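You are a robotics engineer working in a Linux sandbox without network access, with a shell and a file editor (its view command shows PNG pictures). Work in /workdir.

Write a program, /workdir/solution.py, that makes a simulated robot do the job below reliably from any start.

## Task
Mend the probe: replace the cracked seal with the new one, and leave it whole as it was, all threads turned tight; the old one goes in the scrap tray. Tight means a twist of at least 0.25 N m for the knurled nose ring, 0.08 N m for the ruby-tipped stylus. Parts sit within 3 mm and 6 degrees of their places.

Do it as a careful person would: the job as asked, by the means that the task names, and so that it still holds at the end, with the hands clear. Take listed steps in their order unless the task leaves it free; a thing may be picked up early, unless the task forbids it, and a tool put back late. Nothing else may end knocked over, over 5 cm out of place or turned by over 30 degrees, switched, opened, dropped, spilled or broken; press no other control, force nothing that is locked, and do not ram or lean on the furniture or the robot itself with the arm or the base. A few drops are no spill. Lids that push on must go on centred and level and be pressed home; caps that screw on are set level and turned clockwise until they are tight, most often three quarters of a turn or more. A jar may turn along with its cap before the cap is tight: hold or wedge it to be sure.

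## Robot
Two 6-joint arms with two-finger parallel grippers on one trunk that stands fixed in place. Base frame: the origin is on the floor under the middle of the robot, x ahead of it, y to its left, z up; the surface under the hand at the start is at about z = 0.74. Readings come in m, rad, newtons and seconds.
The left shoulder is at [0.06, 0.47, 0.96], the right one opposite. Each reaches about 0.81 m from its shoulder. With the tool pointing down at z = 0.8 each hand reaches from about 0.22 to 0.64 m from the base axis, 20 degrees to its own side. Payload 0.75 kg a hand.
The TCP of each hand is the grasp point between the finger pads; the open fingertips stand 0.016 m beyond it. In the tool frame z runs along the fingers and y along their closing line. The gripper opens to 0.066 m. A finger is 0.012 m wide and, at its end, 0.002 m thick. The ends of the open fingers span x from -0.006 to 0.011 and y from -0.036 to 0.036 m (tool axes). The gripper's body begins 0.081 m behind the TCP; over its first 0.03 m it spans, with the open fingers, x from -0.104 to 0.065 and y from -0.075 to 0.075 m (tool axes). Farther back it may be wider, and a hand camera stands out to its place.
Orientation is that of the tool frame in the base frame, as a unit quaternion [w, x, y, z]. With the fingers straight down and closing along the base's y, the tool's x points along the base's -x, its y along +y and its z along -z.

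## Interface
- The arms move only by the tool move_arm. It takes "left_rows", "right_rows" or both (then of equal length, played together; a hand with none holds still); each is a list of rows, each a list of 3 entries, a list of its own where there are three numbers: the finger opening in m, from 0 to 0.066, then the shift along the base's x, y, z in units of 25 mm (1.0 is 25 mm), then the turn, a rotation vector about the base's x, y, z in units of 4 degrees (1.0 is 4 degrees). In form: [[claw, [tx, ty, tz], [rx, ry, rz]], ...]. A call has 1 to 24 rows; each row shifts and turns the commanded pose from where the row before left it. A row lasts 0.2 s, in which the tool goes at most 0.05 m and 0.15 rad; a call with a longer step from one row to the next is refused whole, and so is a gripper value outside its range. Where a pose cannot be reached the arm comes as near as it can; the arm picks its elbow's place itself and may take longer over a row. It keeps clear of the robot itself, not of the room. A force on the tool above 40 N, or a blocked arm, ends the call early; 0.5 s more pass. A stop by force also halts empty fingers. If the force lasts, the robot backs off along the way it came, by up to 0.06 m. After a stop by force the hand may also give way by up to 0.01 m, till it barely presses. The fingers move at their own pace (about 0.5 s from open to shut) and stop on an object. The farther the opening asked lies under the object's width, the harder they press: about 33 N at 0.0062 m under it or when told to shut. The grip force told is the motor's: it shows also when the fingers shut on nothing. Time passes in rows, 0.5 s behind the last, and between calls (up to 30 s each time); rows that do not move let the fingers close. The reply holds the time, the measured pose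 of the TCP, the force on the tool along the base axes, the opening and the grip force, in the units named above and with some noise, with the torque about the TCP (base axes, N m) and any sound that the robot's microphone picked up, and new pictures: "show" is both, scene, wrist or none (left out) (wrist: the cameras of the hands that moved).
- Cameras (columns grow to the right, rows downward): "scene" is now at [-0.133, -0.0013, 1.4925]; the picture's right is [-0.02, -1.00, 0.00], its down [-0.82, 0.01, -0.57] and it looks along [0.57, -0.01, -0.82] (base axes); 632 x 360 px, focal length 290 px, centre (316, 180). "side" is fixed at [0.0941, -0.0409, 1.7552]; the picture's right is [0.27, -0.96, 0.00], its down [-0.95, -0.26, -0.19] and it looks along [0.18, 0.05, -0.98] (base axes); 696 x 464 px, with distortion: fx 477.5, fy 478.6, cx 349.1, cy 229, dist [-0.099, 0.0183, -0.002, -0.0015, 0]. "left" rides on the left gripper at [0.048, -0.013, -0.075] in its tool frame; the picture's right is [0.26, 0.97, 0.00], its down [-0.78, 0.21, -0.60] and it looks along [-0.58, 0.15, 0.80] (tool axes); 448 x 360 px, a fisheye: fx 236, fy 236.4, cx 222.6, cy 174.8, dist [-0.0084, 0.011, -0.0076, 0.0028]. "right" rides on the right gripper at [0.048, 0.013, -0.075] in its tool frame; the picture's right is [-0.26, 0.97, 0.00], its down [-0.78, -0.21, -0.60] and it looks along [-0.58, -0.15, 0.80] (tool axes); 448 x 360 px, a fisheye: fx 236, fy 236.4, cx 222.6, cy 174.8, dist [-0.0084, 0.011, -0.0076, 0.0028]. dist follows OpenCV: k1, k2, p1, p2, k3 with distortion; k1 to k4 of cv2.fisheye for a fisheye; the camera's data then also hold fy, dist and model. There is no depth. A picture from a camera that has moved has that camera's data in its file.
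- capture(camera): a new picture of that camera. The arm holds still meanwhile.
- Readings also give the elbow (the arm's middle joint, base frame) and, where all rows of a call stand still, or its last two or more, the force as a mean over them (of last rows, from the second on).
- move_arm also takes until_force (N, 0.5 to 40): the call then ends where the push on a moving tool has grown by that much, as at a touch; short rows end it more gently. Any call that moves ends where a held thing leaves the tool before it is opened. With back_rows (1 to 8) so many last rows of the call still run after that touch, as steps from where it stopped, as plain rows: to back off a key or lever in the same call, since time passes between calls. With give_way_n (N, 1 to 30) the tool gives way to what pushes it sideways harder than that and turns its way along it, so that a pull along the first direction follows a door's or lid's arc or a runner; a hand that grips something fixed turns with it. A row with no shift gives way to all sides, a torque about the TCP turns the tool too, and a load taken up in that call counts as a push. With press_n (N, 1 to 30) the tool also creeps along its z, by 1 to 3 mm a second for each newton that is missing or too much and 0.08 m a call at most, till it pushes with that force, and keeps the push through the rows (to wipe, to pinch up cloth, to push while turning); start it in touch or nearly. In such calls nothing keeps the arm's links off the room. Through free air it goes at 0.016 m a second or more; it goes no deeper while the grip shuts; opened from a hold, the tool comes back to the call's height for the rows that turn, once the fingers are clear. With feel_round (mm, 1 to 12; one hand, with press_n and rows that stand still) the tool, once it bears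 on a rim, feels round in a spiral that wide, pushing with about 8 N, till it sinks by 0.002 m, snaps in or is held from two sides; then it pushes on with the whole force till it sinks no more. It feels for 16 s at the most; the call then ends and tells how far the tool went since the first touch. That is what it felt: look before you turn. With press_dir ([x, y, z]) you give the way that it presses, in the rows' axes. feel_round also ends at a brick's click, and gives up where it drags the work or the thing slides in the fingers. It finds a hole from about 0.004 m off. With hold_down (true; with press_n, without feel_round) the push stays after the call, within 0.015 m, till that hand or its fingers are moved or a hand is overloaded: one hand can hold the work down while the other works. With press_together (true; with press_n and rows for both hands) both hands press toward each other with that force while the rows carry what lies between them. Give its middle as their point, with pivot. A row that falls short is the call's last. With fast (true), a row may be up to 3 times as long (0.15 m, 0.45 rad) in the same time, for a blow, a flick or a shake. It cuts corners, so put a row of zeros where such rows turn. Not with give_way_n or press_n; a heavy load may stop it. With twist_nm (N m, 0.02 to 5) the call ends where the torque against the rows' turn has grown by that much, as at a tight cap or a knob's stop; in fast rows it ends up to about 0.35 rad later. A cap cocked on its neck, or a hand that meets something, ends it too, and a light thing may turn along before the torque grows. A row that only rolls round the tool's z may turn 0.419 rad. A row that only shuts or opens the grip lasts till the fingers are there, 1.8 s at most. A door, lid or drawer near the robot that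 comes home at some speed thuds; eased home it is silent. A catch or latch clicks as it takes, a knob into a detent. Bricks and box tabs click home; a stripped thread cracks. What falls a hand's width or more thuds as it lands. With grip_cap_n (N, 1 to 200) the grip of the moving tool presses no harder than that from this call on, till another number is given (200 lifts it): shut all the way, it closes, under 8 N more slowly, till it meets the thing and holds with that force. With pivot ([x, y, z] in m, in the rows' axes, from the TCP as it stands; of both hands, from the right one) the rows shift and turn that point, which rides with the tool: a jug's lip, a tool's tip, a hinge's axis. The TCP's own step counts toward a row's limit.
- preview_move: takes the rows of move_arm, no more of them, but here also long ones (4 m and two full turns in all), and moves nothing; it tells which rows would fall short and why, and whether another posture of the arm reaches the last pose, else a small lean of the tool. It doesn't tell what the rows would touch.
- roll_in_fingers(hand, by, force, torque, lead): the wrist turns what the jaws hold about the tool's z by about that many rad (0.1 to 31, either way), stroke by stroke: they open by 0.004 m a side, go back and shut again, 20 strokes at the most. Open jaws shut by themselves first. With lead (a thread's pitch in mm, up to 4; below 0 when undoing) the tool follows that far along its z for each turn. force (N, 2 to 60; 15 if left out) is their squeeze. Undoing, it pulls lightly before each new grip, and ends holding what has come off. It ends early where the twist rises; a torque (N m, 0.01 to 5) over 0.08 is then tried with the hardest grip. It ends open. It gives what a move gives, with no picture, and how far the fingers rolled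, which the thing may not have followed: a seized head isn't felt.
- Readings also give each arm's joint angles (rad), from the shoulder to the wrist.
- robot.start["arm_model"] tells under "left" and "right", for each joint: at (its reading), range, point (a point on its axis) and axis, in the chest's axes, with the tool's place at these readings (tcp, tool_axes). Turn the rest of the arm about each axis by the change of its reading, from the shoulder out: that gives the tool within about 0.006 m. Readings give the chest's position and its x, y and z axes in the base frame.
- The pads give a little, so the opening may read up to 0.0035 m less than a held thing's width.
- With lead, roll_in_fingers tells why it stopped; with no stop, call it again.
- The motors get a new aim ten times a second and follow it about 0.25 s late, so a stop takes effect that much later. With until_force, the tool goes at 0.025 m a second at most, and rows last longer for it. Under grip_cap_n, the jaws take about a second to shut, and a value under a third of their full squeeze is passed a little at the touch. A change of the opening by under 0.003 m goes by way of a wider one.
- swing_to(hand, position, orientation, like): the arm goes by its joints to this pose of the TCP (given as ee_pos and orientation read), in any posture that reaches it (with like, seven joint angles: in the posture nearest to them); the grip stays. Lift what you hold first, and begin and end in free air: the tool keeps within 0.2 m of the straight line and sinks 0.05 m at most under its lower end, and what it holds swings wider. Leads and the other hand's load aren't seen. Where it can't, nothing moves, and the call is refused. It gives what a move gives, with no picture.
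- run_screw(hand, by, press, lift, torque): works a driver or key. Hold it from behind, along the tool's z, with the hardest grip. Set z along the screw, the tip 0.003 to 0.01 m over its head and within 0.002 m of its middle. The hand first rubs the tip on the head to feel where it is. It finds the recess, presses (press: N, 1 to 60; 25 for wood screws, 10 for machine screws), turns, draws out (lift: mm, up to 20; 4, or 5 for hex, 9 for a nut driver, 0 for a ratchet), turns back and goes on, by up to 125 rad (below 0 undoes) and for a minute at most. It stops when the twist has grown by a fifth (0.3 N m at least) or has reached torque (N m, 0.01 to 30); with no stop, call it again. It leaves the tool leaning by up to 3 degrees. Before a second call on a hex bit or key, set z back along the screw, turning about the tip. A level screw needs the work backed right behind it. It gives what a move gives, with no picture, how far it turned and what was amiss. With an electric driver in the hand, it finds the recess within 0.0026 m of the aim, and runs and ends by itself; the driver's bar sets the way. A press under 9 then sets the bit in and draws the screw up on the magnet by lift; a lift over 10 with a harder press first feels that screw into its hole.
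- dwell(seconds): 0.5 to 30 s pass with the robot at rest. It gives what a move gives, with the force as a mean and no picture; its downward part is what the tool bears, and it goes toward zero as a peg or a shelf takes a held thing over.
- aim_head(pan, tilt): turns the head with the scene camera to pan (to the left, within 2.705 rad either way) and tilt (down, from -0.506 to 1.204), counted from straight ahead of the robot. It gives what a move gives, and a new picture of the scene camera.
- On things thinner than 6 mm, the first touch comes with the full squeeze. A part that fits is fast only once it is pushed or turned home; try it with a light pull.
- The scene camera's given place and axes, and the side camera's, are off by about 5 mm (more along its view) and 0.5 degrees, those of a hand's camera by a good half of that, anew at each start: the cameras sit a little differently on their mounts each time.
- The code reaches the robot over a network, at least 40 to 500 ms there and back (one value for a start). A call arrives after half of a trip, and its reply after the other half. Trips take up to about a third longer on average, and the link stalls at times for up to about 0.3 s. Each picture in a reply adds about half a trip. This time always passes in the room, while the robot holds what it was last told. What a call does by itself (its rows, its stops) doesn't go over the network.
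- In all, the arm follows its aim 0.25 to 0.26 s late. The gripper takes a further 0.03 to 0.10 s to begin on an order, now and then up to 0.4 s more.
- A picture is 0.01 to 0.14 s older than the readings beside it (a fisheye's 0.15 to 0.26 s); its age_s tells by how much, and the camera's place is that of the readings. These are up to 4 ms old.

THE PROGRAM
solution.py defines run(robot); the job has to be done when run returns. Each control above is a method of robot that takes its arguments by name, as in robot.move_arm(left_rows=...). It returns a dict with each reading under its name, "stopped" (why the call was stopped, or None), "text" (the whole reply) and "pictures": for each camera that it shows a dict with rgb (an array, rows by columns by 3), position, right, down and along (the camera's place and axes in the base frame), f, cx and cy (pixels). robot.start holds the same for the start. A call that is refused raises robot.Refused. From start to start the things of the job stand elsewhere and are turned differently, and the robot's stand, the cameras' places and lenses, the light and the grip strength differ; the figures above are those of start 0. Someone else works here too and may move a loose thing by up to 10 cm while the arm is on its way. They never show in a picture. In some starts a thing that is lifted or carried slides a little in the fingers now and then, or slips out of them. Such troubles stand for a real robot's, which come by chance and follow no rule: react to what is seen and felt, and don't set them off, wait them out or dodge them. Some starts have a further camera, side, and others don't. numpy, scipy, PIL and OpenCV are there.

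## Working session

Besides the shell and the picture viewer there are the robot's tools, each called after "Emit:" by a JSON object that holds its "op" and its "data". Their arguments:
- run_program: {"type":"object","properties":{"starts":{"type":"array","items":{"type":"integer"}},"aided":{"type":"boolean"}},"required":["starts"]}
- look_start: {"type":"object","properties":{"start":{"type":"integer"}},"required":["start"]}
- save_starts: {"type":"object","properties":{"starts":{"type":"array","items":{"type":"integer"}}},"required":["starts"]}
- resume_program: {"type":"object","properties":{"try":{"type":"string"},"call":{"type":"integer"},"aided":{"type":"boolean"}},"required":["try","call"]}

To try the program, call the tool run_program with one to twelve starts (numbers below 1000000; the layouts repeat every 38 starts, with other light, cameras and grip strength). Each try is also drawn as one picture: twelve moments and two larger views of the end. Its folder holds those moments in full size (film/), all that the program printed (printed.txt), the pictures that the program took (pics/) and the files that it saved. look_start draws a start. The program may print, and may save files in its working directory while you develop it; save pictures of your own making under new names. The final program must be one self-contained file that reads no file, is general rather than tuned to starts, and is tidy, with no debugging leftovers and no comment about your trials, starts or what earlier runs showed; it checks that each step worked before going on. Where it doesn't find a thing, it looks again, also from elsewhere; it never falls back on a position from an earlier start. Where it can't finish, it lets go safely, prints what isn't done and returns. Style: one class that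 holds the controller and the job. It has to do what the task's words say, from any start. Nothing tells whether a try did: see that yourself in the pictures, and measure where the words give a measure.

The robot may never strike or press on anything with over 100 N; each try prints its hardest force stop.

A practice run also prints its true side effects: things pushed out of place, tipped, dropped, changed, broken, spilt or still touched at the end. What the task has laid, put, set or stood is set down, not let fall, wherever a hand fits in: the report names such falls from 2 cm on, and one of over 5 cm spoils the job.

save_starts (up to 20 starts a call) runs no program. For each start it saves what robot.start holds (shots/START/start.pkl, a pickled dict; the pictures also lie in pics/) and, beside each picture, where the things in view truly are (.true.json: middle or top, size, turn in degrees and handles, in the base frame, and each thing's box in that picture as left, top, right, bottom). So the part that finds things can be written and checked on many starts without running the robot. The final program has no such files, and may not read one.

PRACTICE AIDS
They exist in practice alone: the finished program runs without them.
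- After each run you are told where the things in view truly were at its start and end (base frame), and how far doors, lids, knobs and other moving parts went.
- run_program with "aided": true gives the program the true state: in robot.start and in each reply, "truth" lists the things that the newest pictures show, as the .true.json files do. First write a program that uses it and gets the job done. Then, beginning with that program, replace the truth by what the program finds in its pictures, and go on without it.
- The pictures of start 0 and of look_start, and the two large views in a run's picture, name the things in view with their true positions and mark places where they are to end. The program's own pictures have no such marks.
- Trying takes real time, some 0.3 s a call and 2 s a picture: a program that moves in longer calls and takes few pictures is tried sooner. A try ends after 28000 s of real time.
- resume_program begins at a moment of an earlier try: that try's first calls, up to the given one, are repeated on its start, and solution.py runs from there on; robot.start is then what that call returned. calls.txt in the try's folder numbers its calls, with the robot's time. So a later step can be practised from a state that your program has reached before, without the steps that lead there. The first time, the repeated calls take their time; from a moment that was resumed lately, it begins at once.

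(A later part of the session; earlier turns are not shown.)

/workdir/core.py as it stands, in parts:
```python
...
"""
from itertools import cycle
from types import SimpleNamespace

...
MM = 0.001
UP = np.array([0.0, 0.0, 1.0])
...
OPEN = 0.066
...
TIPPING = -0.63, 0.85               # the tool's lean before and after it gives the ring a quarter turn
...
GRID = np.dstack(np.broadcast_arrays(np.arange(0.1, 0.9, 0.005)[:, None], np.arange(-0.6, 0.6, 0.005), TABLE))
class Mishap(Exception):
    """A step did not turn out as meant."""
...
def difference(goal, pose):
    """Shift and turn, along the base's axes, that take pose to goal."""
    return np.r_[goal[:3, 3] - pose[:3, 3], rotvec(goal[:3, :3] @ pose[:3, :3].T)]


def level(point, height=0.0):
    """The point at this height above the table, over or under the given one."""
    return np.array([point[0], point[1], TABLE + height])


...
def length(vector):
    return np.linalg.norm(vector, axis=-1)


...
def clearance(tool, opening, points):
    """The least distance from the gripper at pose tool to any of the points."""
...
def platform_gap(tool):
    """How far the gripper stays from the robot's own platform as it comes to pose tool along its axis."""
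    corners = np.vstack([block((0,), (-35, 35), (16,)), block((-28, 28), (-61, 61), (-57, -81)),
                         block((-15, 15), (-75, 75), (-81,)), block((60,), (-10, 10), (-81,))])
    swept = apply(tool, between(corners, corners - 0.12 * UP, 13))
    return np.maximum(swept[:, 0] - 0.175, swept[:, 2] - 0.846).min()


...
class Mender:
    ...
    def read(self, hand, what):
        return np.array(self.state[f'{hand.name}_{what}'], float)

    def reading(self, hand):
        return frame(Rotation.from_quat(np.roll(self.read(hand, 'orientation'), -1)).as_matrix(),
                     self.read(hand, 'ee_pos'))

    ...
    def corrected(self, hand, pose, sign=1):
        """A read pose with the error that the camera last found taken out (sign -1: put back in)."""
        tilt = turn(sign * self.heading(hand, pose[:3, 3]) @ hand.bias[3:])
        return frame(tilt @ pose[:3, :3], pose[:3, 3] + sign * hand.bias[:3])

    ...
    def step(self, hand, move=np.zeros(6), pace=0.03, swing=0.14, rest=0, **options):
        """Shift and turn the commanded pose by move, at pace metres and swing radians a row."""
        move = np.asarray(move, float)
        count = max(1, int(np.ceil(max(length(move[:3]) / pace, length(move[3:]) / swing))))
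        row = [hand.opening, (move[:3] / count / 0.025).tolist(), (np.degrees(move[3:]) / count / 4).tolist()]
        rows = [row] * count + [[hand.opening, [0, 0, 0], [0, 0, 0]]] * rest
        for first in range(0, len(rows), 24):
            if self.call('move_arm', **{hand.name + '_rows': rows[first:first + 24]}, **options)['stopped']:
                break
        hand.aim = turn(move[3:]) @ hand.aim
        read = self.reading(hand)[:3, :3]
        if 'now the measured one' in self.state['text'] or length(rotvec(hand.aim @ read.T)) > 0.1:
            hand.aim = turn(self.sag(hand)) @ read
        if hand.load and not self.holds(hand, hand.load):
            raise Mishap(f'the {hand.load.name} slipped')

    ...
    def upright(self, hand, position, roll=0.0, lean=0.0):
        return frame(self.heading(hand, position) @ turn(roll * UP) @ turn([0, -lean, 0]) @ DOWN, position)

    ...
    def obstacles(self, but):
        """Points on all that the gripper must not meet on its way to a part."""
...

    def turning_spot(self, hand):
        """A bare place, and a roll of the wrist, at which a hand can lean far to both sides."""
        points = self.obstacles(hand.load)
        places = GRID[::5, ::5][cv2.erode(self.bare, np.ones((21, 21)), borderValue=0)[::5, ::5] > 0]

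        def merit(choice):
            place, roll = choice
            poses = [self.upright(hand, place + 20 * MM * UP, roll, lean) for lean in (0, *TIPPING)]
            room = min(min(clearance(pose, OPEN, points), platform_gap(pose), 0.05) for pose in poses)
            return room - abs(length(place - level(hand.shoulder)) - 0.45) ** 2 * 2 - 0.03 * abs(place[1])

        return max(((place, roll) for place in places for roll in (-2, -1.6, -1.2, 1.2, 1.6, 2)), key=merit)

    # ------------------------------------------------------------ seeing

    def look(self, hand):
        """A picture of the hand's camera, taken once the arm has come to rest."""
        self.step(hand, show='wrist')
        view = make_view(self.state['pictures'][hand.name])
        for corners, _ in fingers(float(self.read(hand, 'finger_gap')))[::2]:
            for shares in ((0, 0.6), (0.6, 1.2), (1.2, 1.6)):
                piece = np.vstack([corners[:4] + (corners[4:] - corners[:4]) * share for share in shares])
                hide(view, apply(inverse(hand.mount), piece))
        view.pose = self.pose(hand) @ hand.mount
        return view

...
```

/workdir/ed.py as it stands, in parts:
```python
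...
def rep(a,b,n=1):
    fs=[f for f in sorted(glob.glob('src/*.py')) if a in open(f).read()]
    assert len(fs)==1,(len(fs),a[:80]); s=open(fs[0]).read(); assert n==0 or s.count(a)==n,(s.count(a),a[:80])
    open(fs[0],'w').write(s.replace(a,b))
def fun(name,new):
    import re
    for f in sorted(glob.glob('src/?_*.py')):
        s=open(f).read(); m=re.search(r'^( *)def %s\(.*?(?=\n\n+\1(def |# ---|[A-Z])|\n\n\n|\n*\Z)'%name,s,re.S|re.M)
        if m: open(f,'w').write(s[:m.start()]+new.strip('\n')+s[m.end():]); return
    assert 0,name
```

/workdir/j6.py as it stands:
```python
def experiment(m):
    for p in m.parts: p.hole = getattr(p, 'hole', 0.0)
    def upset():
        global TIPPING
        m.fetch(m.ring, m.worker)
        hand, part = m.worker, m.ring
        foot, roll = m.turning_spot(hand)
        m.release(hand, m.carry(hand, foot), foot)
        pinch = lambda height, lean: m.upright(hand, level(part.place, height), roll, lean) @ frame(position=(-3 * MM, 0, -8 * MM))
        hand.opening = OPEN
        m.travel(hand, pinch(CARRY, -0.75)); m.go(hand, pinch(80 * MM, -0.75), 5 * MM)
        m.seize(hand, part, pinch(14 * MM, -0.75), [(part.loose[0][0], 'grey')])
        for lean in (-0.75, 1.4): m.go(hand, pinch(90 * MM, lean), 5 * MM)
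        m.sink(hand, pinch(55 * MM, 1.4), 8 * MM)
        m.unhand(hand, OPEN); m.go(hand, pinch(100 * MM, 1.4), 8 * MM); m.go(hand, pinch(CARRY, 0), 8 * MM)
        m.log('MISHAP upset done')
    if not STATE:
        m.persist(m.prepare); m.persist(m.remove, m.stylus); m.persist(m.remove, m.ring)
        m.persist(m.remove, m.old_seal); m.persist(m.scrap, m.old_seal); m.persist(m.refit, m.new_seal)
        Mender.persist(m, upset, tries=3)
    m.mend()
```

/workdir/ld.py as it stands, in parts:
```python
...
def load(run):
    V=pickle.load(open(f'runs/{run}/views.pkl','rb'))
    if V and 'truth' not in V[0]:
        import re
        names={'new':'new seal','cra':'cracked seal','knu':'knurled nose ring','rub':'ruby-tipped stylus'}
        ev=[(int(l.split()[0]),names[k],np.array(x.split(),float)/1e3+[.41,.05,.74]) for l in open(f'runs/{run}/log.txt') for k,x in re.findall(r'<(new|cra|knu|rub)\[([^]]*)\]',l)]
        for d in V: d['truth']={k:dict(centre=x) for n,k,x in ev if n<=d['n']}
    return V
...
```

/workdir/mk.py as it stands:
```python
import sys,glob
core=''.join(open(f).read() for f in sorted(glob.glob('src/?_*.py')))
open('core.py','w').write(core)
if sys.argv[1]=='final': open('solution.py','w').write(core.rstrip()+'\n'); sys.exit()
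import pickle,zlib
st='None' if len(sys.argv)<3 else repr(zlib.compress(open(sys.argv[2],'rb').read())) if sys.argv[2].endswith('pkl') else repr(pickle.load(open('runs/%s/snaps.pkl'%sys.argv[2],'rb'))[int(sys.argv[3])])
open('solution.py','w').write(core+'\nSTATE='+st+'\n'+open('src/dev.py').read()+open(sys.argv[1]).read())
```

```bash
cd /workdir && ./l 059_start1190 283 335 190
```

```text
283 r p[29.8 -324.8 173.9] [-1.7 -0.4] q1.59 65.9 F[1 0 -5] T-0.04 
283 MISHAP upset done
283 >> refit nose ring
283 >> pick_up nose ring right
283 >> find nose ring
284 r p[30. -323.3 177.] [-1.4 0.2] q-0.01 65.9 F[-2 0 -3] T-0.05 
285 r p[9.5 -329.1 173.4] [-0.2 -0.1] q-0.01 65.9 F[9 2 -2] T-0.01 
286 r p[8.9 -329. 172.7] [-0.1 -0.1] q-0.01 65.9 F[10 1 -1] T-0.04 
287 PART nose ring h0.10 [21.6 -308.1 8.6] 0.51/49 0.18/34 0.18/11 .. 0.56/9
288 r p[21.8 -307.7 170.8] [0.3 -0.1] q-0.00 65.9 F[-9 -3 0] T0.14 
288 >> seize right nose ring
289 PART nose ring h0.15 [20.6 -308.1 14.1] 0.57/49 0.20/35 0.17/12 .. 0.68/53
290 r p[18.8 -308. 80.4] [0.1 0.] q0.01 65.9 F[2 -1 3] T0.04 <knu[32 -299 12] y138 t180>
291 truth <knu[72 -254 12] y139 t180>
291 PART nose ring h0.26 [71.6 -252.8 4.5] 0.98/42 0.27/41 0.00/19 .. 1.00/42
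291 MISHAP the nose ring is not where it was
291 >> recover
292 r p[22. -306.9 168.1] [-0.4 -0.] q-0.01 65.9 F[0 0 -4] T-0.01 
292 >> refit nose ring
292 >> pick_up nose ring right
292 >> find nose ring
293 r p[48.2 -261.5 169.5] [0.5 0.1] q-0.01 65.9 F[-9 -4 -1] T0.11 
294 r p[48.7 -261.3 169.8] [0.5 0.1] q-0.01 65.9 F[-10 -4 -1] T0.11 
295 PART nose ring h0.30 [72.2 -256.5 -5.6] 0.73/48 0.08/12 0.08/12 .. 0.73/48
296 r p[73.4 -257.1 168.2] [-0.1 -0.] q-0.54 65.9 F[-11 -4 -1] T-0.09 
296 >> seize right nose ring
297 PART nose ring h0.21 [67.8 -260.5 12.5] 0.45/51 0.18/33 0.46/13 .. 0.56/9
298 r p[66.6 -260.8 78.8] [0.3 0.] q-0.53 65.9 F[1 2 2] T0.07 
299 PART nose ring h0.19 [68.2 -258.1 10.3] 0.43/75 0.27/33 0.00/20 .. 0.67/9
300 r p[69.5 -259.8 48.] [-0. -0.1] q-0.53 65.9 F[-9 -4 2] T0.12 
301 r p[71. -256.8 47.7] [0.4 0.] q-0.52 65.9 F[4 1 1] T0.15 
302 r p[69.2 -256.7 47.2] [-0.1 0.2] q-0.52 65.9 F[2 0 1] T-0.03 
303 PART nose ring h0.29 [71.2 -252.9 7.1] 0.68/101 0.41/103 0.67/101 .. 0.69/101
303 MISHAP the nose ring is not where it was
303 >> recover
304 r p[70.5 -254.2 166.4] [-0.7 0.1] q-0.54 65.9 F[0 1 -4] T-0.07 
304 >> refit nose ring
304 >> pick_up nose ring right
304 >> find nose ring
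305 r p[49.6 -263.3 174.4] [0.7 0.1] q-0.00 65.9 F[12 4 -1] T0.08 
306 r p[49.2 -263.5 174.2] [0.6 -0.] q-0.00 65.9 F[11 4 -1] T0.06 
307 PART nose ring h0.30 [71.1 -256.2 -4.9] 0.65/48 0.22/37 0.18/11 .. 0.67/48
308 r p[70.1 -252.8 170.8] [0.2 -0.] q-0.53 65.9 F[-10 -3 -1] T-0.08 
308 >> seize right nose ring
309 PART nose ring h0.22 [67.4 -259.8 11.5] 0.47/51 0.38/13 0.09/11 .. 0.62/8
310 r p[68. -259.8 76.4] [-0.1 -0.] q-0.54 65.9 F[1 1 2] T-0.12 
311 PART nose ring h0.29 [67.6 -258. 16.9] 0.39/76 0.00/19 0.00/20 .. 0.88/8
312 r p[67.6 -258.3 53.2] [0.1 0.1] q-0.53 65.9 F[1 -1 3] T0.1 
313 PART nose ring h0.33 [71.3 -252.9 7.2] 0.65/96 0.15/47 0.65/97 .. 0.65/97
313 MISHAP the nose ring is not where it was
313 >> recover
314 r p[72.6 -256. 167.9] [-0.3 -0.] q-0.53 65.9 F[1 0 -5] T-0.12 
314 >> refit nose ring
314 >> pick_up nose ring right
314 >> find nose ring
315 r p[47.1 -264.2 172.2] [-0. 0.1] q-0.01 65.9 F[11 4 -1] T0.1 
316 r p[46.7 -264.3 172.] [-0. 0.1] q-0.01 65.9 F[11 3 -1] T0.08 
317 PART nose ring h0.33 [70.9 -256. -3.6] 0.65/48 0.24/37 0.18/11 .. 0.65/48
318 r p[70.2 -252.6 169.9] [0.1 0.1] q-0.53 65.9 F[-11 -4 -1] T-0.1 
318 >> seize right nose ring
319 PART nose ring h0.32 [69.9 -256.9 1.2] 0.53/51 0.42/12 0.08/12 .. 0.62/8
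320 r p[69.9 -254.6 66.6] [0.3 -0.3] q-0.53 65.9 F[0 0 4] T0.08 
321 PART nose ring h0.35 [71.4 -252.8 6.7] 0.46/82 0.16/43 0.00/22 .. 0.63/89
322 r p[70.7 -253.1 44.4] [-0.2 0.2] q-0.52 65.9 F[-10 -3 3] T0.09 
323 PART nose ring h0.36 [71.2 -252.9 7.3] 0.69/105 0.70/105 0.48/96 .. 0.70/105
324 r p[73. -253.9 28.3] [0.2 -0.2] q-0.51 65.9 F[-5 -2 2] T0.08 
325 r p[72.2 -253.1 25.7] [0. 0.] q-0.52 65.9 F[-3 -2 2] T-0.08 
326 PART nose ring h0.38 [71.4 -252.8 7.6] 0.57/121 0.55/122 0.46/112 .. 0.60/123
327 r p[72.2 -252.4 25.6] [0.1 0.1] q-0.53 48.3 F[-2 -2 4] T-0.07 <knu[73 -254 12] y139 t180>
328 r p[78.7 -249.9 168.7] [-0.1 0.1] q-0.54 48.3 F[2 0 -5] T-0.04 <knu[79 -251 155] y139 t180>
328 >> turn_over right
329 truth <knu[79 -250 156] y139 t180>
329 LOAD None [-0.5 -0.1 18.6] [-0.1 -0.1] 0.90/91 0.89/91 0.91/91 .. 0.92/89
330 r p[34.8 -325.2 172.7] [0.1 0.2] q-0.02 48.3 F[11 3 -2] T0.09 <knu[35 -326 159] y102 t179>
330 >> release right
331 r p[30.2 -325. 42.7] [0. 0.1] q0.01 48.3 F[1 0 2] T0.07 <knu[31 -327 29] y101 t180>
332 truth <knu[31 -326 28] y101 t180>
332 LOAD None [-1.1 -0.1 19.2] [-0.2 -0.] 0.71/90 0.71/90 0.72/90 .. 0.72/90
333 r p[28.9 -325.6 33.5] [-0.5 -0.2] q0.01 48.3 F[-8 -2 2] T-0.02 <knu[29 -327 20] y101 t179>
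334 r p[32.2 -324.5 28.6] [0.2 -0.1] q0.01 48.3 F[-5 -2 2] T-0.04 <knu[33 -326 15] y101 t180>
335 r p[32.9 -324. 25.4] [0.3 -0.2] q0.01 48.3 F[-7 -2 8] T0.03 <knu[33 -326 12] y102 t180>
```

```bash
cd /workdir && ./l 059_start1207 300 322 190; echo; ./l 059_start480917 317 334 170
```

```text
300 l p[0.7 -170.9 170.4] [-0.3 0.5] q-1.57 66.0 F[6 -11 -1] T0.12 
301 l p[-6.3 -172.8 186.9] [34.5 17.4] q-1.22 66.0 F[2 -1 3] T-0.01 
302 l p[-6. -170. 175.9] [34.6 18.8] q-1.21 66.0 F[-1 3 3] T0.01 
303 l p[-4.7 -171.8 95.] [34.1 18.9] q-1.10 66.0 F[0 -2 3] T0.03 left OOR: row 4 (row 4: the arm would meet the robots body; short by 0.01 m and 0.0 rad) 
304 l p[-4.6 -171.7 94.7] [34.1 18.9] q-1.09 66.0 F[0 0 4] T0.02 left OOR: row 1 (row 1: the arm would meet the robots body; short by 0.011 m and 0.017 rad) 
305 l p[-4.6 -171.6 94.6] [34.1 18.9] q-1.09 66.0 F[0 0 2] T0.04 left OOR: row 1 (row 1: the arm would meet the robots body; short by 0.006 m and 0.0 rad) 
306 l p[-4.5 -171.3 94.4] [34. 19.] q-1.09 66.0 F[0 0 3] T0.01 left OOR: row 1 (row 1: the arm would meet the robots body; short by 0.01 m and 0.017 rad) 
307 l p[-4.4 -171.2 94.2] [34. 19.] q-1.09 66.0 F[0 0 4] T0.06 left OOR: row 1 (row 1: the arm would meet the robots body; short by 0.008 m and 0.0 rad) 
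308 l p[-4.4 -171.1 94.] [34. 19.] q-1.09 66.0 F[0 0 3] T0.01 left OOR: row 1 (row 1: the arm would meet the robots body; short by 0.005 m and 0.0 rad) 
309 l p[-4.4 -171. 93.9] [34. 19.] q-1.09 66.0 F[0 0 3] T0.03 left OOR: row 1 (row 1: the arm would meet the robots body; short by 0.006 m and 0.0 rad) 
310 l p[-4.4 -170.8 93.7] [34. 19.] q-1.09 66.0 F[-1 0 2] T0.03 left OOR: row 1 (row 1: the arm would meet the robots body; short by 0.007 m and 0.0 rad) 
311 l p[-4.4 -170.7 93.5] [34. 19.] q-1.09 66.0 F[0 0 3] T0.02 left OOR: row 1 (row 1: the arm would meet the robots body; short by 0.009 m and 0.0 rad) 
311 >> seize left nose ring
312 PART nose ring h0.18 [2.3 -175.2 6.4] 0.99/72 0.07/14 0.99/72 .. 1.00/72
313 l p[-4.3 -170.4 93.2] [34. 19.1] q-1.09 66.0 F[-1 0 3] T0.03 left OOR: row 1 (row 1: the arm would meet the robots body; short by 0.025 m and 0.0 rad) 
314 l p[-4.4 -170.3 93.2] [34. 19.1] q-1.09 66.0 F[-1 1 2] T0.05 left OOR: row 1 (row 1: the arm would meet the robots body; short by 0.025 m and 0.0 rad) 
315 l p[-4.3 -170.2 93.1] [34.1 19.1] q-1.09 66.0 F[-1 0 3] T0.01 left OOR: row 1 (row 1: the arm would meet the robots body; short by 0.018 m and 0.0 rad) 
316 l p[-4.3 -170.1 92.9] [34.1 19.1] q-1.09 66.0 F[0 0 2] T0.04 left OOR: row 1 (row 1: the arm would meet the robots body; short by 0.017 m and 0.0 rad) 
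317 l p[-4.3 -170. 92.8] [34.1 19.2] q-1.09 66.0 F[-1 1 2] T0.03 left OOR: row 1 (row 1: the arm would meet the robots body; short by 0.018 m and 0.0 rad) 
318 l p[-4.2 -169.9 92.7] [34.1 19.2] q-1.09 66.0 F[-2 1 3] T0. left OOR: row 1 (row 1: the arm would meet the robots body; short by 0.018 m and 0.0 rad) 
319 l p[-4.1 -170. 92.8] [34.1 19.2] q-1.09 66.0 F[-1 0 2] T0. left OOR: row 1 (row 1: the arm would meet the robots body; short by 0.018 m and 0.0 rad) 
320 l p[-4.1 -169.9 92.6] [34.1 19.2] q-1.09 66.0 F[0 1 3] T-0.02 left OOR: row 1 (row 1: the arm would meet the robots body; short by 0.018 m and 0.0 rad) 
321 l p[-4.1 -169.8 92.5] [34.1 19.2] q-1.09 66.0 F[0 2 3] T-0.02 left OOR: row 1 (row 1: the arm would meet the robots body; short by 0.017 m and 0.0 rad) 
321 MISHAP the left arm did not get to its place
321 >> recover
322 l p[-62.7 -209.9 175.3] [34.2 19.1] q-1.21 66.0 F[0 5 -2] T0. 
322 >> pick_up nose ring left
322 >> find nose ring

317 r p[93.7 -451.3 177.4] [-0.1 0.4] q1.95 66.1 F[-10 2 -2] T-0.09 
317 MISHAP upset done
317 >> refit nose ring
317 >> pick_up nose ring right
317 >> find nose ring
318 r p[93. -455.7 177.3] [-8.4 3.5] q-0.05 66.1 F[-11 1 -2] T-0.12 
319 r p[74.5 -443. 169.3] [-0.6 -0.1] q-0.06 66.1 F[11 -2 -1] T0.07 
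320 r p[74.1 -443.1 168.9] [-0.5 -0.1] q-0.06 66.1 F[11 -1 -1] T0.11 
321 PART nose ring h0.20 [105.8 -420.3 6.1] 0.88/50 0.15/13 0.06/51 .. 0.96/50
322 r p[103.5 -422.2 168.5] [0.1 -0.2] q-0.03 66.1 F[-10 -1 -1] T0.15 
322 >> seize right nose ring
323 PART nose ring h0.28 [105.7 -420.7 5.1] 0.98/52 0.18/11 1.00/52 .. 1.00/52
324 r p[107.5 -420.8 71.6] [0.6 0.] q-0.05 66.1 F[2 -1 4] T-0.12 
325 PART nose ring h0.36 [105.4 -422.3 7.4] 0.91/88 0.90/88 0.90/88 .. 0.91/88
326 r p[107.4 -421.5 46.3] [0.3 0.] q-0.05 66.1 F[2 0 2] T-0.06 
327 PART nose ring h0.39 [105.3 -422.7 8.] 0.92/106 0.92/106 0.89/105 .. 0.92/106
328 r p[105.5 -421.8 28.3] [-0.4 0.] q-0.06 66.1 F[2 0 4] T0.08 
329 PART nose ring h0.41 [105.6 -422.8 8.1] 0.85/121 0.85/121 0.38/112 .. 0.85/121
330 r p[105.1 -422.1 27.8] [-0.4 0.] q-0.06 47.3 F[-4 1 4] T0.14 
331 r p[110.8 -422.3 158.3] [-0.1 0.2] q-0.05 0.0/26N F[2 1 4] T-0.01 the held thing left the tool; RESET 
331 MISHAP the nose ring slipped
331 >> recover
332 r p[110.7 -422.3 157.8] [-0.1 0.2] q-0.05 66.1 F[1 0 3] T0.03 
333 r p[109.8 -422.2 167.8] [-0.5 0.4] q-0.05 66.1 F[0 0 -5] T0.04 
333 >> refit nose ring
333 >> pick_up nose ring right
333 >> find nose ring
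334 r p[88. -422.4 174.2] [0.2 -0.1] q-0.04 66.1 F[10 -1 0] T0.09 
```

```bash
cd /workdir && grep -l preview *.py src_old/* 2>/dev/null; grep -ah -m3 -i "preview\|would fall\|can be reached\|all rows" runs/0[0-2]*/printed.txt runs/0[0-2]*/log.txt 2>/dev/null | cut -c1-400 | head -12
```

```text
e11.py
e14.py
e9.py
{'stopped': None, 'text': 'left hand would fall short: row 1 (row 1: the arm is stretched; short by 0.123 m and 0.0 rad; no clear posture reaches the last pose from here)', 'left hand would fall short': 'row 1 (row 1: the arm is stretched; short by 0.123 m and 0.0 rad; no clear posture reaches the last pose from here)', 'truth': [{'name': 'new seal', 'centre': [0.358, 0.166, 0.745], 'size': [0.032
    r=m.robot.preview_move(left_rows=rows); m.t=r['text']; m.k=r.keys()
9 0.26 135 left hand would fall short: row 1, 2 (row 1: joint 6 at its end (1 is at the shoulder); short by 0.058 m and 0.314 rad; another posture of the arm reaches the last pose)
15 0.24 135 left hand would fall short: row 1, 2 (row 1: joint 6 at its end (1 is at the shoulder); short by 0.065 m and 0.349 rad; another posture of the arm reaches the last pose)
16 0.22 -90 left hand would fall short: row 2 (row 2: the arm would meet the robot's body; short by 0.071 m and 0.0 rad; no clear posture reaches the last pose from here; it does with the tool turned by [0.0, 0.5
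    r=m.robot.preview_move(left_rows=rows); m.t=r['text']; m.k=r.keys()
4 left hand would fall short: row 2 (row 2: the arm would meet the robot's body; short by 0.035 m and 0.0 rad; no clear posture reaches the last pose from here; it does with the tool turned by [-0.175, 0.192, 0.0] rad about the base axes)
```

```bash
cd /workdir && ./l 059_start1207 280 300 150 | cut -c1-150; cat ed.py; grep -a "truth\|^0 " runs/059_start1207/log.txt | head -2 | cut -c1-400
```

```text
280 l p[42.3 -114.9 17.4] [-0.4 0.5] q0.04 65.8 F[-1 1 -2] T-0.06 
281 l p[42.3 -115.4 18.] [-0.3 0.5] q0.04 65.8 F[-3 4 -2] T0.04 
282 PART nose ring h0.09 [43. -116.7 0.9] 0.86/123 0.38/16 0.81/124 .. 0.86/123
283 l p[44.2 -117.5 20.] [0.1 0.1] q0.05 65.8 F[8 -8 -5] T-0.05 
284 l p[44.4 -118.1 21.3] [0.2 -0.1] q0.05 47.3 F[7 -9 0] T-0.01 
285 l p[48.2 -125.6 173.2] [0.3 -0.3] q0.03 47.3 F[0 -2 -6] T0.04 <knu[49 -123 164] y-53 t1>
286 l p[43.5 -117.4 166.9] [-0.1 0.2] q0.03 47.3 F[9 -13 -2] T0.1 <knu[44 -115 158] y-53 t1>
287 truth <knu[44 -114 158] y-53 t1>
287 LOAD None [2.1 -0.2 19.6] [0. 0.] 0.85/91 0.81/91 0.84/91 .. 0.85/91
288 l p[-3.4 -164.9 166.5] [-0. 0.3] q0.01 47.3 F[-7 12 -3] T0.07 <knu[-3 -162 158] y-61 t1>
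288 >> release left
289 l p[1.5 -164.9 44.3] [-0.4 0.3] q0.03 47.3 F[0 -1 2] T-0.1 <knu[3 -163 35] y-59 t1>
290 truth <knu[3 -162 33] y-59 t1>
290 LOAD None [1.9 0. 19.9] [-0. 0.] 0.81/91 0.81/91 0.83/90 .. 0.83/90
291 l p[0.1 -166.3 36.5] [-0. 0.1] q0.04 47.3 F[1 -1 2] T0. <knu[1 -165 28] y-59 t0>
292 l p[-0.9 -163.9 26.8] [-0.3 0.9] q0.03 47.3 F[-4 8 2] T0.14 <knu[0 -162 18] y-60 t1>
293 l p[0.6 -166.8 20.5] [0.1 -0.] q0.03 47.3 F[-2 5 3] T-0.06 <knu[2 -165 12] y-60 t0>
294 l p[0.7 -166.9 20.5] [0.1 -0.] q0.03 47.3 F[-4 8 4] T-0.06 
295 l p[1.2 -167.6 20.5] [0.1 -0.] q0.03 47.3 F[-7 12 6] T-0.02 <knu[2 -166 12] y-60 t0>
296 l p[0.7 -168.2 18.] [0. -0.1] q0.03 63.4 F[-3 7 2] T0.02 
297 l p[-1.7 -165.8 65.2] [-0.7 0.8] q0.02 63.4 F[-1 -1 -5] T0.08 
298 PART nose ring h0.04 [0.6 -166.2 0.1] 0.98/86 0.98/86 0.98/86 .. 0.98/86
299 l p[0.1 -169.9 166.6] [-0.4 0.8] q0.00 66.0 F[-1 -1 -5] T0.07 
300 l p[0.7 -170.9 170.4] [-0.3 0.5] q-1.57 66.0 F[6 -11 -1] T0.12 
import glob
def rep(a,b,n=1):
    fs=[f for f in sorted(glob.glob('src/*.py')) if a in open(f).read()]
    assert len(fs)==1,(len(fs),a[:80]); s=open(fs[0]).read(); assert n==0 or s.count(a)==n,(s.count(a),a[:80])
    open(fs[0],'w').write(s.replace(a,b))
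def fun(name,new):
    import re
    for f in sorted(glob.glob('src/?_*.py')):
        s=open(f).read(); m=re.search(r'^( *)def %s\(.*?(?=\n\n+\1(def |# ---|[A-Z])|\n\n\n|\n*\Z)'%name,s,re.S|re.M)
        if m: open(f,'w').write(s[:m.start()]+new.strip('\n')+s[m.end():]); return
    assert 0,name
0  <new[34 91  5] y35 t0> <knu[ 0  0 97] y-45 t0> <rub[  0   0 136] y-45 t0> <scr[ 113 -289   14] y-15 t0> <lea[169 181 133] y-41 t0>
60    truth  <rub[119 -25 173] y-91 t1> <cra[ 0  0 99] y-45 t0>
```

```bash
cd /workdir && cp -r src src_059 && python3 - <<'E'
from ed import *
fun('turning_spot','''
    def turning_spot(self, hand):
        """A bare place, and a roll of the wrist, at which a hand can lean far to both sides."""
        points = self.obstacles(hand.load)
        places = GRID[::5, ::5][cv2.erode(self.bare, np.ones((21, 21)), borderValue=0)[::5, ::5] > 0]

        def poses(place, roll, height=20 * MM):
            return [self.upright(hand, place + height * UP, roll, lean) for lean in (0, *TIPPING)]

        def cost(choice):
            place = choice[0]
            room = min(min(clearance(pose, OPEN, points), platform_gap(pose), 0.05) for pose in poses(*choice))
            return 2 * (length(place - level(hand.shoulder)) - 0.45) ** 2 + 0.03 * abs(place[1]) - room

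        for choice in sorted(product(places, (-2, -1.6, -1.2, 1.2, 1.6, 2)), key=cost)[:40]:
            if self.reaches(hand, poses(*choice, height=0)):
                return choice
        raise Mishap(f'there is no room to turn the {hand.load.name} over')

    def reaches(self, hand, poses):
        """Whether the arm can go through these poses, by the robot's own preview."""
        poses = [self.reading(hand)] + [self.corrected(hand, pose, -1) for pose in poses]
        rows = [make_row(hand.opening, difference(goal, pose)) for pose, goal in zip(poses, poses[1:])]
        return f'{hand.name} hand would fall short' not in self.robot.preview_move(**{hand.name + '_rows': rows})
''')
rep('from itertools import cycle\n','from itertools import cycle, product\n')
rep('''        row = [hand.opening, (move[:3] / count / 0.025).tolist(), (np.degrees(move[3:]) / count / 4).tolist()]
        rows = [row] * count + [[hand.opening, [0, 0, 0], [0, 0, 0]]] * rest
''','''        rows = [make_row(hand.opening, move / count)] * count + [make_row(hand.opening, np.zeros(6))] * rest
''')
rep('''def level(point, height=0.0):''','''def make_row(opening, move):
    """A row of move_arm for a shift and turn in metres and radians."""
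    return [opening, (move[:3] / 0.025).tolist(), (np.degrees(move[3:]) / 4).tolist()]


def level(point, height=0.0):''')
s=open('j6.py').read()
s=s.replace("        foot, roll = m.turning_spot(hand)\n","""        keep, TIPPING = TIPPING, (-0.75, 1.3)
        try: foot, roll = m.turning_spot(hand)
        finally: TIPPING = keep
""")
open('j6.py','w').write(s)
E
python3 mk.py j6.py; for s in runs/046_start*; do echo -n "$s "; head -1 $s/log.txt | grep -ao "<knu[^>]*>" | tr '\n' ' '; grep -a -m2 "calibrate" $s/log.txt | tail -1; done; for s in runs/04[345]_start*; do echo -n "$s "; head -1 $s/log.txt | grep -ao "<knu[^>]*>" | tr '\n' ' '; grep -a -m2 "calibrate" $s/log.txt | tail -1; done 2>/dev/null | head -40
```

```text
runs/046_start1181 <knu[ 0  0 97] y-90 t0> 8 >> calibrate left
runs/046_start1186 <knu[ 0  0 97] y-90 t0> 9 >> calibrate right
runs/046_start1187 <knu[ 0  0 97] y-90 t0> 9 >> calibrate left
runs/046_start1188 <knu[ 0  0 97] y-90 t0> 9 >> calibrate left
runs/046_start1189 <knu[ 0  0 97] y-90 t0> 9 >> calibrate left
runs/046_start1190 <knu[ 0  0 97] y-90 t0> 9 >> calibrate right
runs/046_start1191 <knu[ 0  0 97] y-45 t0> 9 >> calibrate left
runs/046_start1192 <knu[ 0  0 97] y-90 t0> 11 >> calibrate left
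runs/046_start1193 <knu[ 0  0 97] y-90 t0> 9 >> calibrate left
runs/046_start1194 <knu[ 0  0 97] y-90 t0> 9 >> calibrate right
runs/046_start1195 <knu[ 0  0 97] y-45 t0> 8 >> calibrate left
runs/046_start1196 <knu[ 0  0 97] y-90 t0> 9 >> calibrate right
runs/043_start1142 <knu[ 0  0 97] y-90 t0> 9 >> calibrate left
runs/043_start1145 <knu[ 0  0 97] y-90 t0> 11 >> calibrate left
runs/043_start1153 <knu[ 0  0 97] y-45 t0> 9 >> calibrate left
runs/043_start1154 <knu[ 0  0 97] y-90 t0> 9 >> calibrate left
runs/043_start1155 <knu[ 0  0 97] y-90 t0> 9 >> calibrate left
runs/043_start1156 <knu[ 0  0 97] y-90 t0> 9 >> calibrate right
runs/043_start1157 <knu[ 0  0 97] y-45 t0> 9 >> calibrate left
runs/043_start1158 <knu[ 0  0 97] y-90 t0> 9 >> calibrate right
runs/043_start1159 <knu[ 0  0 97] y-90 t0> 9 >> calibrate left
runs/043_start1160 <knu[ 0  0 97] y-90 t0> 8 >> calibrate left
runs/043_start1161 <knu[ 0  0 97] y-90 t0> 9 >> calibrate left
runs/043_start1162 <knu[ 0  0 97] y-90 t0> 9 >> calibrate right
runs/044_start1163 <knu[ 0  0 97] y-90 t0> 9 >> calibrate right
runs/044_start1164 <knu[ 0  0 97] y-90 t0> 8 >> calibrate right
runs/044_start1165 <knu[ 0  0 97] y-90 t0> 9 >> calibrate left
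runs/044_start1166 <knu[ 0  0 97] y-90 t0> 9 >> calibrate left
runs/044_start1167 <knu[ 0  0 97] y-90 t0> 9 >> calibrate right
runs/044_start1168 <knu[ 0  0 97] y-90 t0> 9 >> calibrate left
runs/044_start1169 <knu[ 0  0 97] y-45 t0> 9 >> calibrate left
runs/044_start1170 <knu[ 0  0 97] y-45 t0> 9 >> calibrate left
runs/044_start1171 <knu[ 0  0 97] y-90 t0> 9 >> calibrate left
runs/044_start1172 <knu[ 0  0 97] y-90 t0> 9 >> calibrate right
runs/044_start1173 <knu[ 0  0 97] y-90 t0> 9 >> calibrate left
runs/044_start1174 <knu[ 0  0 97] y-90 t0> 9 >> calibrate left
runs/045_start1161 <knu[ 0  0 97] y-90 t0> 9 >> calibrate left
runs/045_start1175 <knu[ 0  0 97] y-90 t0> 9 >> calibrate right
runs/045_start1176 <knu[ 0  0 97] y-90 t0> 9 >> calibrate left
runs/045_start1177 <knu[ 0  0 97] y-90 t0> 9 >> calibrate left
runs/045_start1178 <knu[ 0  0 97] y-90 t0> 10 >> calibrate left
runs/045_start1179 <knu[ 0  0 97] y-90 t0> 9 >> calibrate left
runs/045_start1180 <knu[ 0  0 97] y-90 t0> 8 >> calibrate left
runs/045_start1181 <knu[ 0  0 97] y-90 t0> 15 >> calibrate left
runs/045_start1182 <knu[ 0  0 97] y-90 t0> 9 >> calibrate left
runs/045_start1183 <knu[ 0  0 97] y-90 t0> 9 >> calibrate left
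runs/045_start1184 <knu[ 0  0 97] y-45 t0> 8 >> calibrate left
runs/045_start1185 <knu[ 0  0 97] y-90 t0> 9 >> calibrate left
```

Emit:
{"op": "run_program", "data": {"starts": [1207,1191,1195,1170,1189,1193], "aided": true}}

```text
start 1207: the program ran to its end; ended at 697 s after 609 calls; force stops 0; side effects: none; picture: runs/060_start1207/film.png
truly, at the start (base frame, m): new seal middle [0.359, 0.275, 0.745], turned 35.0 degrees; knurled nose ring middle [0.325, 0.184, 0.837], turned -45.0 degrees; ruby-tipped stylus middle [0.325, 0.184, 0.876], turned -45.0 degrees; scrap top [0.438, -0.105, 0.744], turned -15.0 degrees; scrap tray middle [0.438, -0.105, 0.754], turned -15.0 degrees; leaflet middle [0.494, 0.365, 0.873], turned -41.0 degrees
truly, at the end (base frame, m): new seal middle [0.325, 0.184, 0.839], turned 138.0 degrees; knurled nose ring middle [0.325, 0.184, 0.837], turned 90.0 degrees; ruby-tipped stylus middle [0.325, 0.184, 0.876], turned 56.0 degrees; cracked seal middle [0.438, -0.104, 0.749], turned -10.0 degrees; scrap top [0.438, -0.105, 0.744], turned -15.0 degrees; leaflet middle [0.494, 0.365, 0.873], turned -41.0 degrees
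315 Mishap: there is no room to turn the nose ring over.
383 Mishap: there is no room to turn the nose ring over.
450 Mishap: there is no room to turn the nose ring over.
The probe is mended.

start 1191: the program ran to its end; ended at 826 s after 616 calls; force stops 0; side effects: none; picture: runs/060_start1191/film.png
truly, at the start (base frame, m): new seal middle [0.373, 0.234, 0.745], turned 57.0 degrees; knurled nose ring middle [0.325, 0.184, 0.837], turned -45.0 degrees; ruby-tipped stylus middle [0.325, 0.184, 0.876], turned -45.0 degrees; scrap top [0.494, -0.025, 0.744], turned -40.0 degrees; scrap tray middle [0.494, -0.025, 0.754], turned -40.0 degrees; leaflet middle [0.602, 0.313, 0.873], turned -58.0 degrees
truly, at the end (base frame, m): new seal middle [0.325, 0.184, 0.839], turned 87.0 degrees; knurled nose ring middle [0.325, 0.184, 0.837], turned 162.0 degrees; ruby-tipped stylus middle [0.325, 0.184, 0.876], turned 56.0 degrees; cracked seal middle [0.497, -0.022, 0.749], turned -54.0 degrees; scrap top [0.497, -0.023, 0.744], turned -40.0 degrees; leaflet middle [0.589, 0.476, 0.873], turned -45.0 degrees
346 Mishap: the left arm did not get to its place.
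347 Mishap: the left arm met something.
444 Mishap: the left arm did not get to its place.
446 Mishap: the left arm met something.
The probe is mended.

start 1195: the program ran to its end; ended at 635 s after 510 calls; force stops 0; side effects: none; picture: runs/060_start1195/film.png
truly, at the start (base frame, m): new seal middle [0.395, 0.308, 0.745], turned 141.0 degrees; knurled nose ring middle [0.361, 0.219, 0.837], turned -45.0 degrees; ruby-tipped stylus middle [0.361, 0.219, 0.876], turned -45.0 degrees; scrap top [0.395, 0.0, 0.744], turned -42.0 degrees; scrap tray middle [0.395, 0.0, 0.754], turned -42.0 degrees; leaflet middle [0.518, 0.401, 0.873], turned -40.0 degrees
truly, at the end (base frame, m): new seal middle [0.361, 0.219, 0.839], turned 150.0 degrees; knurled nose ring middle [0.361, 0.219, 0.837], turned 98.0 degrees; ruby-tipped stylus middle [0.361, 0.219, 0.876], turned 44.0 degrees; cracked seal middle [0.394, 0.0, 0.749], turned -139.0 degrees; scrap top [0.395, 0.0, 0.744], turned -42.0 degrees; leaflet middle [0.518, 0.401, 0.873], turned -40.0 degrees
270 Mishap: the left arm did not get to its place.
314 Mishap: the left arm did not get to its place.
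350 Mishap: the nose ring went out of sight.
The probe is mended.

start 1170: the program ran to its end; ended at 726 s after 592 calls; force stops 0; side effects: none; picture: runs/060_start1170/film.png
truly, at the start (base frame, m): new seal middle [0.234, 0.014, 0.745], turned 4.0 degrees; knurled nose ring middle [0.325, 0.184, 0.837], turned -45.0 degrees; ruby-tipped stylus middle [0.325, 0.184, 0.876], turned -45.0 degrees; scrap top [0.444, -0.073, 0.744], turned -46.0 degrees; scrap tray middle [0.444, -0.073, 0.754], turned -46.0 degrees; leaflet middle [0.541, 0.364, 0.873], turned -59.0 degrees
truly, at the end (base frame, m): new seal middle [0.325, 0.184, 0.839], turned 23.0 degrees; knurled nose ring middle [0.325, 0.184, 0.837], turned -25.0 degrees; ruby-tipped stylus middle [0.325, 0.184, 0.876], turned 61.0 degrees; cracked seal middle [0.446, -0.072, 0.749], turned -70.0 degrees; scrap top [0.444, -0.073, 0.744], turned -46.0 degrees; leaflet middle [0.541, 0.364, 0.873], turned -59.0 degrees
212 Mishap: the new seal is not where it was.
The probe is mended.

start 1189: the program ran to its end; ended at 691 s after 544 calls; force stops 0; side effects: none; picture: runs/060_start1189/film.png
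truly, at the start (base frame, m): new seal middle [0.276, 0.091, 0.745], turned -69.0 degrees; knurled nose ring middle [0.41, 0.05, 0.837], turned -90.0 degrees; ruby-tipped stylus middle [0.41, 0.05, 0.876], turned -90.0 degrees; scrap top [0.348, -0.139, 0.744], turned -105.0 degrees; scrap tray middle [0.348, -0.139, 0.754], turned -105.0 degrees; leaflet middle [0.61, 0.059, 0.873], turned -75.0 degrees
truly, at the end (base frame, m): new seal middle [0.41, 0.05, 0.839], turned -61.0 degrees; knurled nose ring middle [0.41, 0.05, 0.837], turned 19.0 degrees; ruby-tipped stylus middle [0.41, 0.05, 0.876], turned -2.0 degrees; cracked seal middle [0.349, -0.137, 0.749], turned -87.0 degrees; scrap top [0.349, -0.137, 0.744], turned -105.0 degrees; bearing block middle [0.28, -0.78, 0.753], turned -82.0 degrees
The probe is mended.

start 1193: the program ran to its end; ended at 868 s after 604 calls; force stops 0; side effects: none; picture: runs/060_start1193/film.png
truly, at the start (base frame, m): new seal middle [0.506, 0.023, 0.745], turned -59.0 degrees; knurled nose ring middle [0.46, 0.1, 0.837], turned -90.0 degrees; ruby-tipped stylus middle [0.46, 0.1, 0.876], turned -90.0 degrees; scrap top [0.323, -0.055, 0.744], turned -75.0 degrees; scrap tray middle [0.323, -0.055, 0.754], turned -75.0 degrees; leaflet middle [0.708, 0.038, 0.873], turned -97.0 degrees
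truly, at the end (base frame, m): new seal middle [0.46, 0.1, 0.839], turned 41.0 degrees; knurled nose ring middle [0.46, 0.1, 0.837], turned 42.0 degrees; ruby-tipped stylus middle [0.46, 0.1, 0.876], turned 7.0 degrees; cracked seal middle [0.323, -0.056, 0.749], turned -30.0 degrees; scrap top [0.323, -0.055, 0.744], turned -75.0 degrees; bearing block middle [0.33, -0.73, 0.753], turned -82.0 degrees
180 Mishap: the right arm did not get to its place.
326 Mishap: the nose ring slipped.
429 Mishap: the nose ring sits askew in the fingers.
The probe is mended.
```

```bash
cd /workdir && for s in 1207 1191 1195 1170 1189 1193; do echo "== $s"; ./ev 060_start$s 200 700; done; grep -ao "^[0-9]* .*<lea[^>]*>" runs/060_start1191/log.txt | sed 's/^\([0-9]*\) .*\(<lea[^>]*>\)/\1 \2/'
```

```text
== 1207
272 h0.07;315 MISHAP there is no room to turn the over;341 h0.10;383 MISHAP there is no room to turn the over;408 h0.09;450 MISHAP there is no room to turn the over;473 h0.09;475 >> set_on nose ring;
== 1191
276 h0.06;334 h0.04;338 <knu[1 -141 96] y-47 t120>;346 MISHAP the left arm did not get to its place;347 MISHAP the left arm met something;349 <knu[192 80 162] y162 t34>;350 <knu[29 293 169] y-167 t1>;376 h0.08;432 h0.04;436 <knu[0 -141 98] y112 t121>;444 MISHAP the left arm did not get to its place;446 MISHAP the left arm met something;448 ;475 h0.09;477 >> set_on nose ring;
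== 1195
239 h-0.00;270 MISHAP the left arm did not get to its place;284 h-0.01;314 MISHAP the left arm did not get to its place;328 h-0.00;350 MISHAP the went out of sight;364 h-0.02;366 >> set_on nose ring;
== 1170
212 MISHAP the new seal is not where it was;262 h0.07;323 h0.03;328 <knu[31 -128 94] y-19 t124>;334 <knu[47 -111 12] y-17 t180>;337 MISHAP upset done;350 h0.38;353 >> turn_over left;384 h0.36;387 <knu[50 -146 70] y81 t95>;417 h-0.03;421 <knu[59 -153 71] y-168 t7>;452 h0.05;455 >> set_on nose ring;
== 1189
263 h0.04;291 h0.03;294 <knu[24 291 95] y-38 t123>;300 <knu[39 311 12] y-31 t180>;302 MISHAP upset done;320 h0.41;322 >> turn_over left;344 h0.35;347 <knu[17 287 61] y-43 t95>;372 h0.05;375 <knu[26 277 56] y-66 t6>;402 h0.01;404 >> set_on nose ring;
== 1193
261 h0.06;294 h0.05;297 <knu[41 314 94] y68 t122>;304 <knu[37 344 12] y77 t180>;306 MISHAP upset done;320 h0.42;322 >> turn_over left;326 MISHAP the slipped;339 h0.41;341 >> turn_over left;365 h0.38;370 <knu[45 317 60] y23 t97>;391 h0.00;394 <knu[44 319 61] y-59 t7>;424 h0.05;426 >> set_on nose ring;429 MISHAP the sits askew in the fingers;457 h0.08;460 >> set_on nose ring;
0 <lea[277 129 133] y-58 t0>
347 <lea[388 193 140] y-45 t7>
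349 <lea[375 184 133] y-45 t1>
350 <lea[336 216 133] y-46 t0>
446 <lea[354 233 141] y-45 t9>
448 <lea[325 232 133] y-45 t0>
449 <lea[264 292 133] y-45 t0>
```

```bash
cd /workdir && ./l 060_start1191 322 352 230 | cut -c1-230
```

```text
322 PART nose ring h0.06 [6.3 -143.6 1.1] 0.96/85 0.96/85 0.96/85 .. 0.96/85
323 l p[10.7 -147.5 169.2] [0.2 -0.6] q0.52 66.0 F[0 0 -4] T-0.06 
324 l p[11.7 -148. 171.5] [0.4 -0.8] q-1.17 66.0 F[-2 1 -3] T0.15 
325 l p[3.4 -150.6 174.3] [23.2 30.8] q-1.06 66.0 F[-6 17 -1] T0.04 
326 l p[3. -145.4 80.9] [23.1 32.4] q-0.96 66.0 F[-3 8 2] T-0.05 
326 >> seize left nose ring
327 PART nose ring h0.22 [7.4 -141.4 1.5] 0.00/65 0.97/77 0.17/12 .. 0.97/77
328 l p[-16.6 -172.1 49.1] [23.1 31.6] q-0.95 66.0 F[-5 17 4] T-0.11 
329 PART nose ring h0.10 [9. -142.2 2.2] 0.00/71 0.60/90 0.13/15 .. 0.89/9
330 l p[-0.8 -157.9 32.3] [23. 31.3] q-0.91 66.0 F[6 -19 -5] T-0.01 
331 PART nose ring h0.05 [8.4 -142.4 2.8] 0.66/108 0.00/53 0.00/21 .. 0.90/10
332 l p[0.7 -149.3 20.3] [23. 31.6] q-0.90 66.0 F[6 -18 -6] T0.01 
333 l p[4.2 -147.7 21.4] [23.4 31.5] q-0.89 66.0 F[6 -19 -6] T0.02 
334 PART nose ring h0.04 [8. -142.4 2.9] 0.02/66 0.85/124 0.00/22 .. 0.89/9
335 l p[4.2 -147. 21.3] [23.5 31.4] q-0.89 48.2 F[6 -18 0] T0.13 
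336 l p[4.9 -154.8 99.6] [23. 31.2] q-0.98 48.2 F[0 -1 -6] T0.05 <knu[6 -152 90] y-15 t1>
337 l p[3. -147.2 91.2] [23.1 31.6] q-0.95 48.2 F[6 -18 -6] T-0.04 <knu[4 -145 82] y-14 t0>
338 l p[10.5 -137.6 106.3] [-33.6 -45.3] q-2.37 48.2 F[-7 5 9] T0.17 <new[0 0 100] y-30 t3> <knu[1 -141 96] y-47 t120>
339 l p[14.4 -140.7 106.3] [-33.6 -45.5] q-2.38 48.2 F[-9 4 12] T0.42 <new[0 0 100] y-29 t3> <knu[5 -144 96] y-47 t121>
340 l p[15.5 -140.8 106.] [-33.2 -45.7] q-2.38 48.2 F[4 -4 6] T0.1 <knu[6 -145 96] y-47 t121>
341 l p[15.7 -140.8 106.2] [-33.2 -45.7] q-2.38 48.2 F[-2 -1 12] T0.52 
342 l p[15.6 -140.9 106.7] [-33.3 -45.6] q-2.39 48.2 F[1 -5 3] T0.63 <new[0 0 100] y-28 t3> <knu[6 -145 97] y-47 t121>
343 l p[15.8 -140.4 106.4] [-33. -45.8] q-2.40 48.2 F[5 -8 5] T0.01 <new[0 0 99] y-28 t0> <knu[7 -144 96] y-46 t120>
344 l p[15.9 -140.5 106.6] [-33. -45.8] q-2.40 48.2 F[-2 -4 8] T0.29 
345 l p[16. -140.4 106.6] [-33. -45.8] q-2.40 48.2 F[-2 -4 9] T0.28 
346 l p[15.9 -140.1 106.5] [-33. -45.8] q-2.40 48.2 F[0 -7 5] T0.28 
346 MISHAP the left arm did not get to its place
346 >> recover
347 l p[205.6 105.3 166.1] [-30.7 -45.9] q-2.29 48.2 F[13 0 -2] T-0.12 left OOR: row 13 (row 13: joint 2 at its end (1 is at the shoulder); short by 0.015 m and 0.017 rad) | the left forearm leant on something, up to 13 N | the ar
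347 MISHAP the left arm met something
347 >> recover
347 FREE_SPOT [-11. 123. 0.] .. 
348 truth <knu[199 99 157] y-46 t115>
348 LOAD None [-8.2 0.4 17.7] [38.9 -0.] 0.68/94 0.71/94 0.77/93 .. 0.78/94
349 l p[198.4 85.7 171.2] [-32.4 -45.] q0.94 48.2 F[1 -5 0] T-0.55 <knu[192 80 162] y162 t34> <lea[375 184 133] y-45 t1>
350 l p[30.7 289. 181.4] [-7. -38.] q0.76 48.2 F[7 3 -4] T-0.01 <knu[29 293 169] y-167 t1> <lea[336 216 133] y-46 t0>
351 l p[19.3 271. 169.6] [-8.3 -37.8] q0.75 48.2 F[7 5 -4] T-0.02 <knu[17 275 157] y-168 t2>
352 PART False stylus [70.1 -105.8 0.3] 0.00/0 0.00/0 0.00/0 .. 0.00/0
```

```bash
cd /workdir && ./l 060_start1195 255 272 230 | cut -c1-230
```

```text
255 PART nose ring h0.00 [-40.4 -117.2 2.2] 0.98/86 0.52/23 0.98/86 .. 0.99/87
256 l p[-38.4 -118.4 166.4] [-0.5 0.] q-0.31 66.1 F[1 0 -6] T-0.09 
257 l p[-36.8 -118.7 170.3] [-0.3 0.2] q-1.53 66.1 F[3 -5 -3] T0.04 
258 l p[-46.2 -124.8 184.9] [32.9 20.4] q-1.06 66.1 F[-3 11 0] T-0.09 
259 l p[-46.4 -121.3 174.3] [32.9 21.9] q-1.05 66.1 F[1 -1 3] T-0.17 
260 l p[-46.4 -120.5 83.3] [32.5 21.6] q-0.91 66.1 F[-1 -2 2] T0.02 
260 >> seize left nose ring
261 PART nose ring h0.17 [-41.7 -107.2 -5.5] 0.58/73 0.00/15 0.04/76 .. 0.75/8
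262 l p[-47.4 -119.5 78.1] [32.4 21.9] q-0.89 66.1 F[0 5 6] T-0.17 left OOR: row 1 (row 1: the arm would meet the robots body; short by 0.016 m and 0.0 rad) 
263 l p[-47.5 -119.5 77.8] [32.2 22.] q-0.89 66.1 F[0 3 7] T-0.19 left OOR: row 1 (row 1: the arm would meet the robots body; short by 0.019 m and 0.0 rad) 
264 l p[-47.6 -119.5 77.6] [32.2 22.] q-0.89 66.1 F[2 3 7] T-0.17 left OOR: row 1 (row 1: the arm would meet the robots body; short by 0.024 m and 0.017 rad) 
265 l p[-47.4 -119.4 77.4] [32.2 22.] q-0.89 66.1 F[1 3 7] T-0.14 left OOR: row 1 (row 1: the arm would meet the robots body; short by 0.027 m and 0.017 rad) 
266 l p[-47.5 -119.4 77.3] [32.2 22.] q-0.89 66.1 F[0 3 8] T-0.11 left OOR: row 1 (row 1: the arm would meet the robots body; short by 0.027 m and 0.017 rad) 
267 l p[-47.5 -119.4 77.3] [32.2 22.] q-0.89 66.1 F[0 2 7] T-0.15 left OOR: row 1 (row 1: the arm would meet the robots body; short by 0.025 m and 0.017 rad) 
268 l p[-47.5 -119.4 77.2] [32.2 22.] q-0.89 66.1 F[0 2 6] T-0.14 left OOR: row 1 (row 1: the arm would meet the robots body; short by 0.025 m and 0.017 rad) 
269 l p[-47.5 -119.4 77.2] [32.2 22.] q-0.89 66.1 F[1 2 8] T-0.15 left OOR: row 1 (row 1: the arm would meet the robots body; short by 0.027 m and 0.017 rad) 
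270 l p[-47.5 -119.4 77.2] [32.2 22.] q-0.89 66.1 F[0 3 8] T-0.12 left OOR: row 1 (row 1: the arm would meet the robots body; short by 0.024 m and 0.017 rad) 
270 MISHAP the left arm did not get to its place
270 >> recover
271 l p[-115.3 -176.8 171.6] [33.3 20.7] q-0.96 66.1 F[0 0 -5] T0.02 
272 l p[-117.9 -168.3 169.6] [32.2 22.1] q-0.96 66.1 F[2 -12 -3] T-0.13 
272 >> pick_up nose ring left
272 >> find nose ring
```

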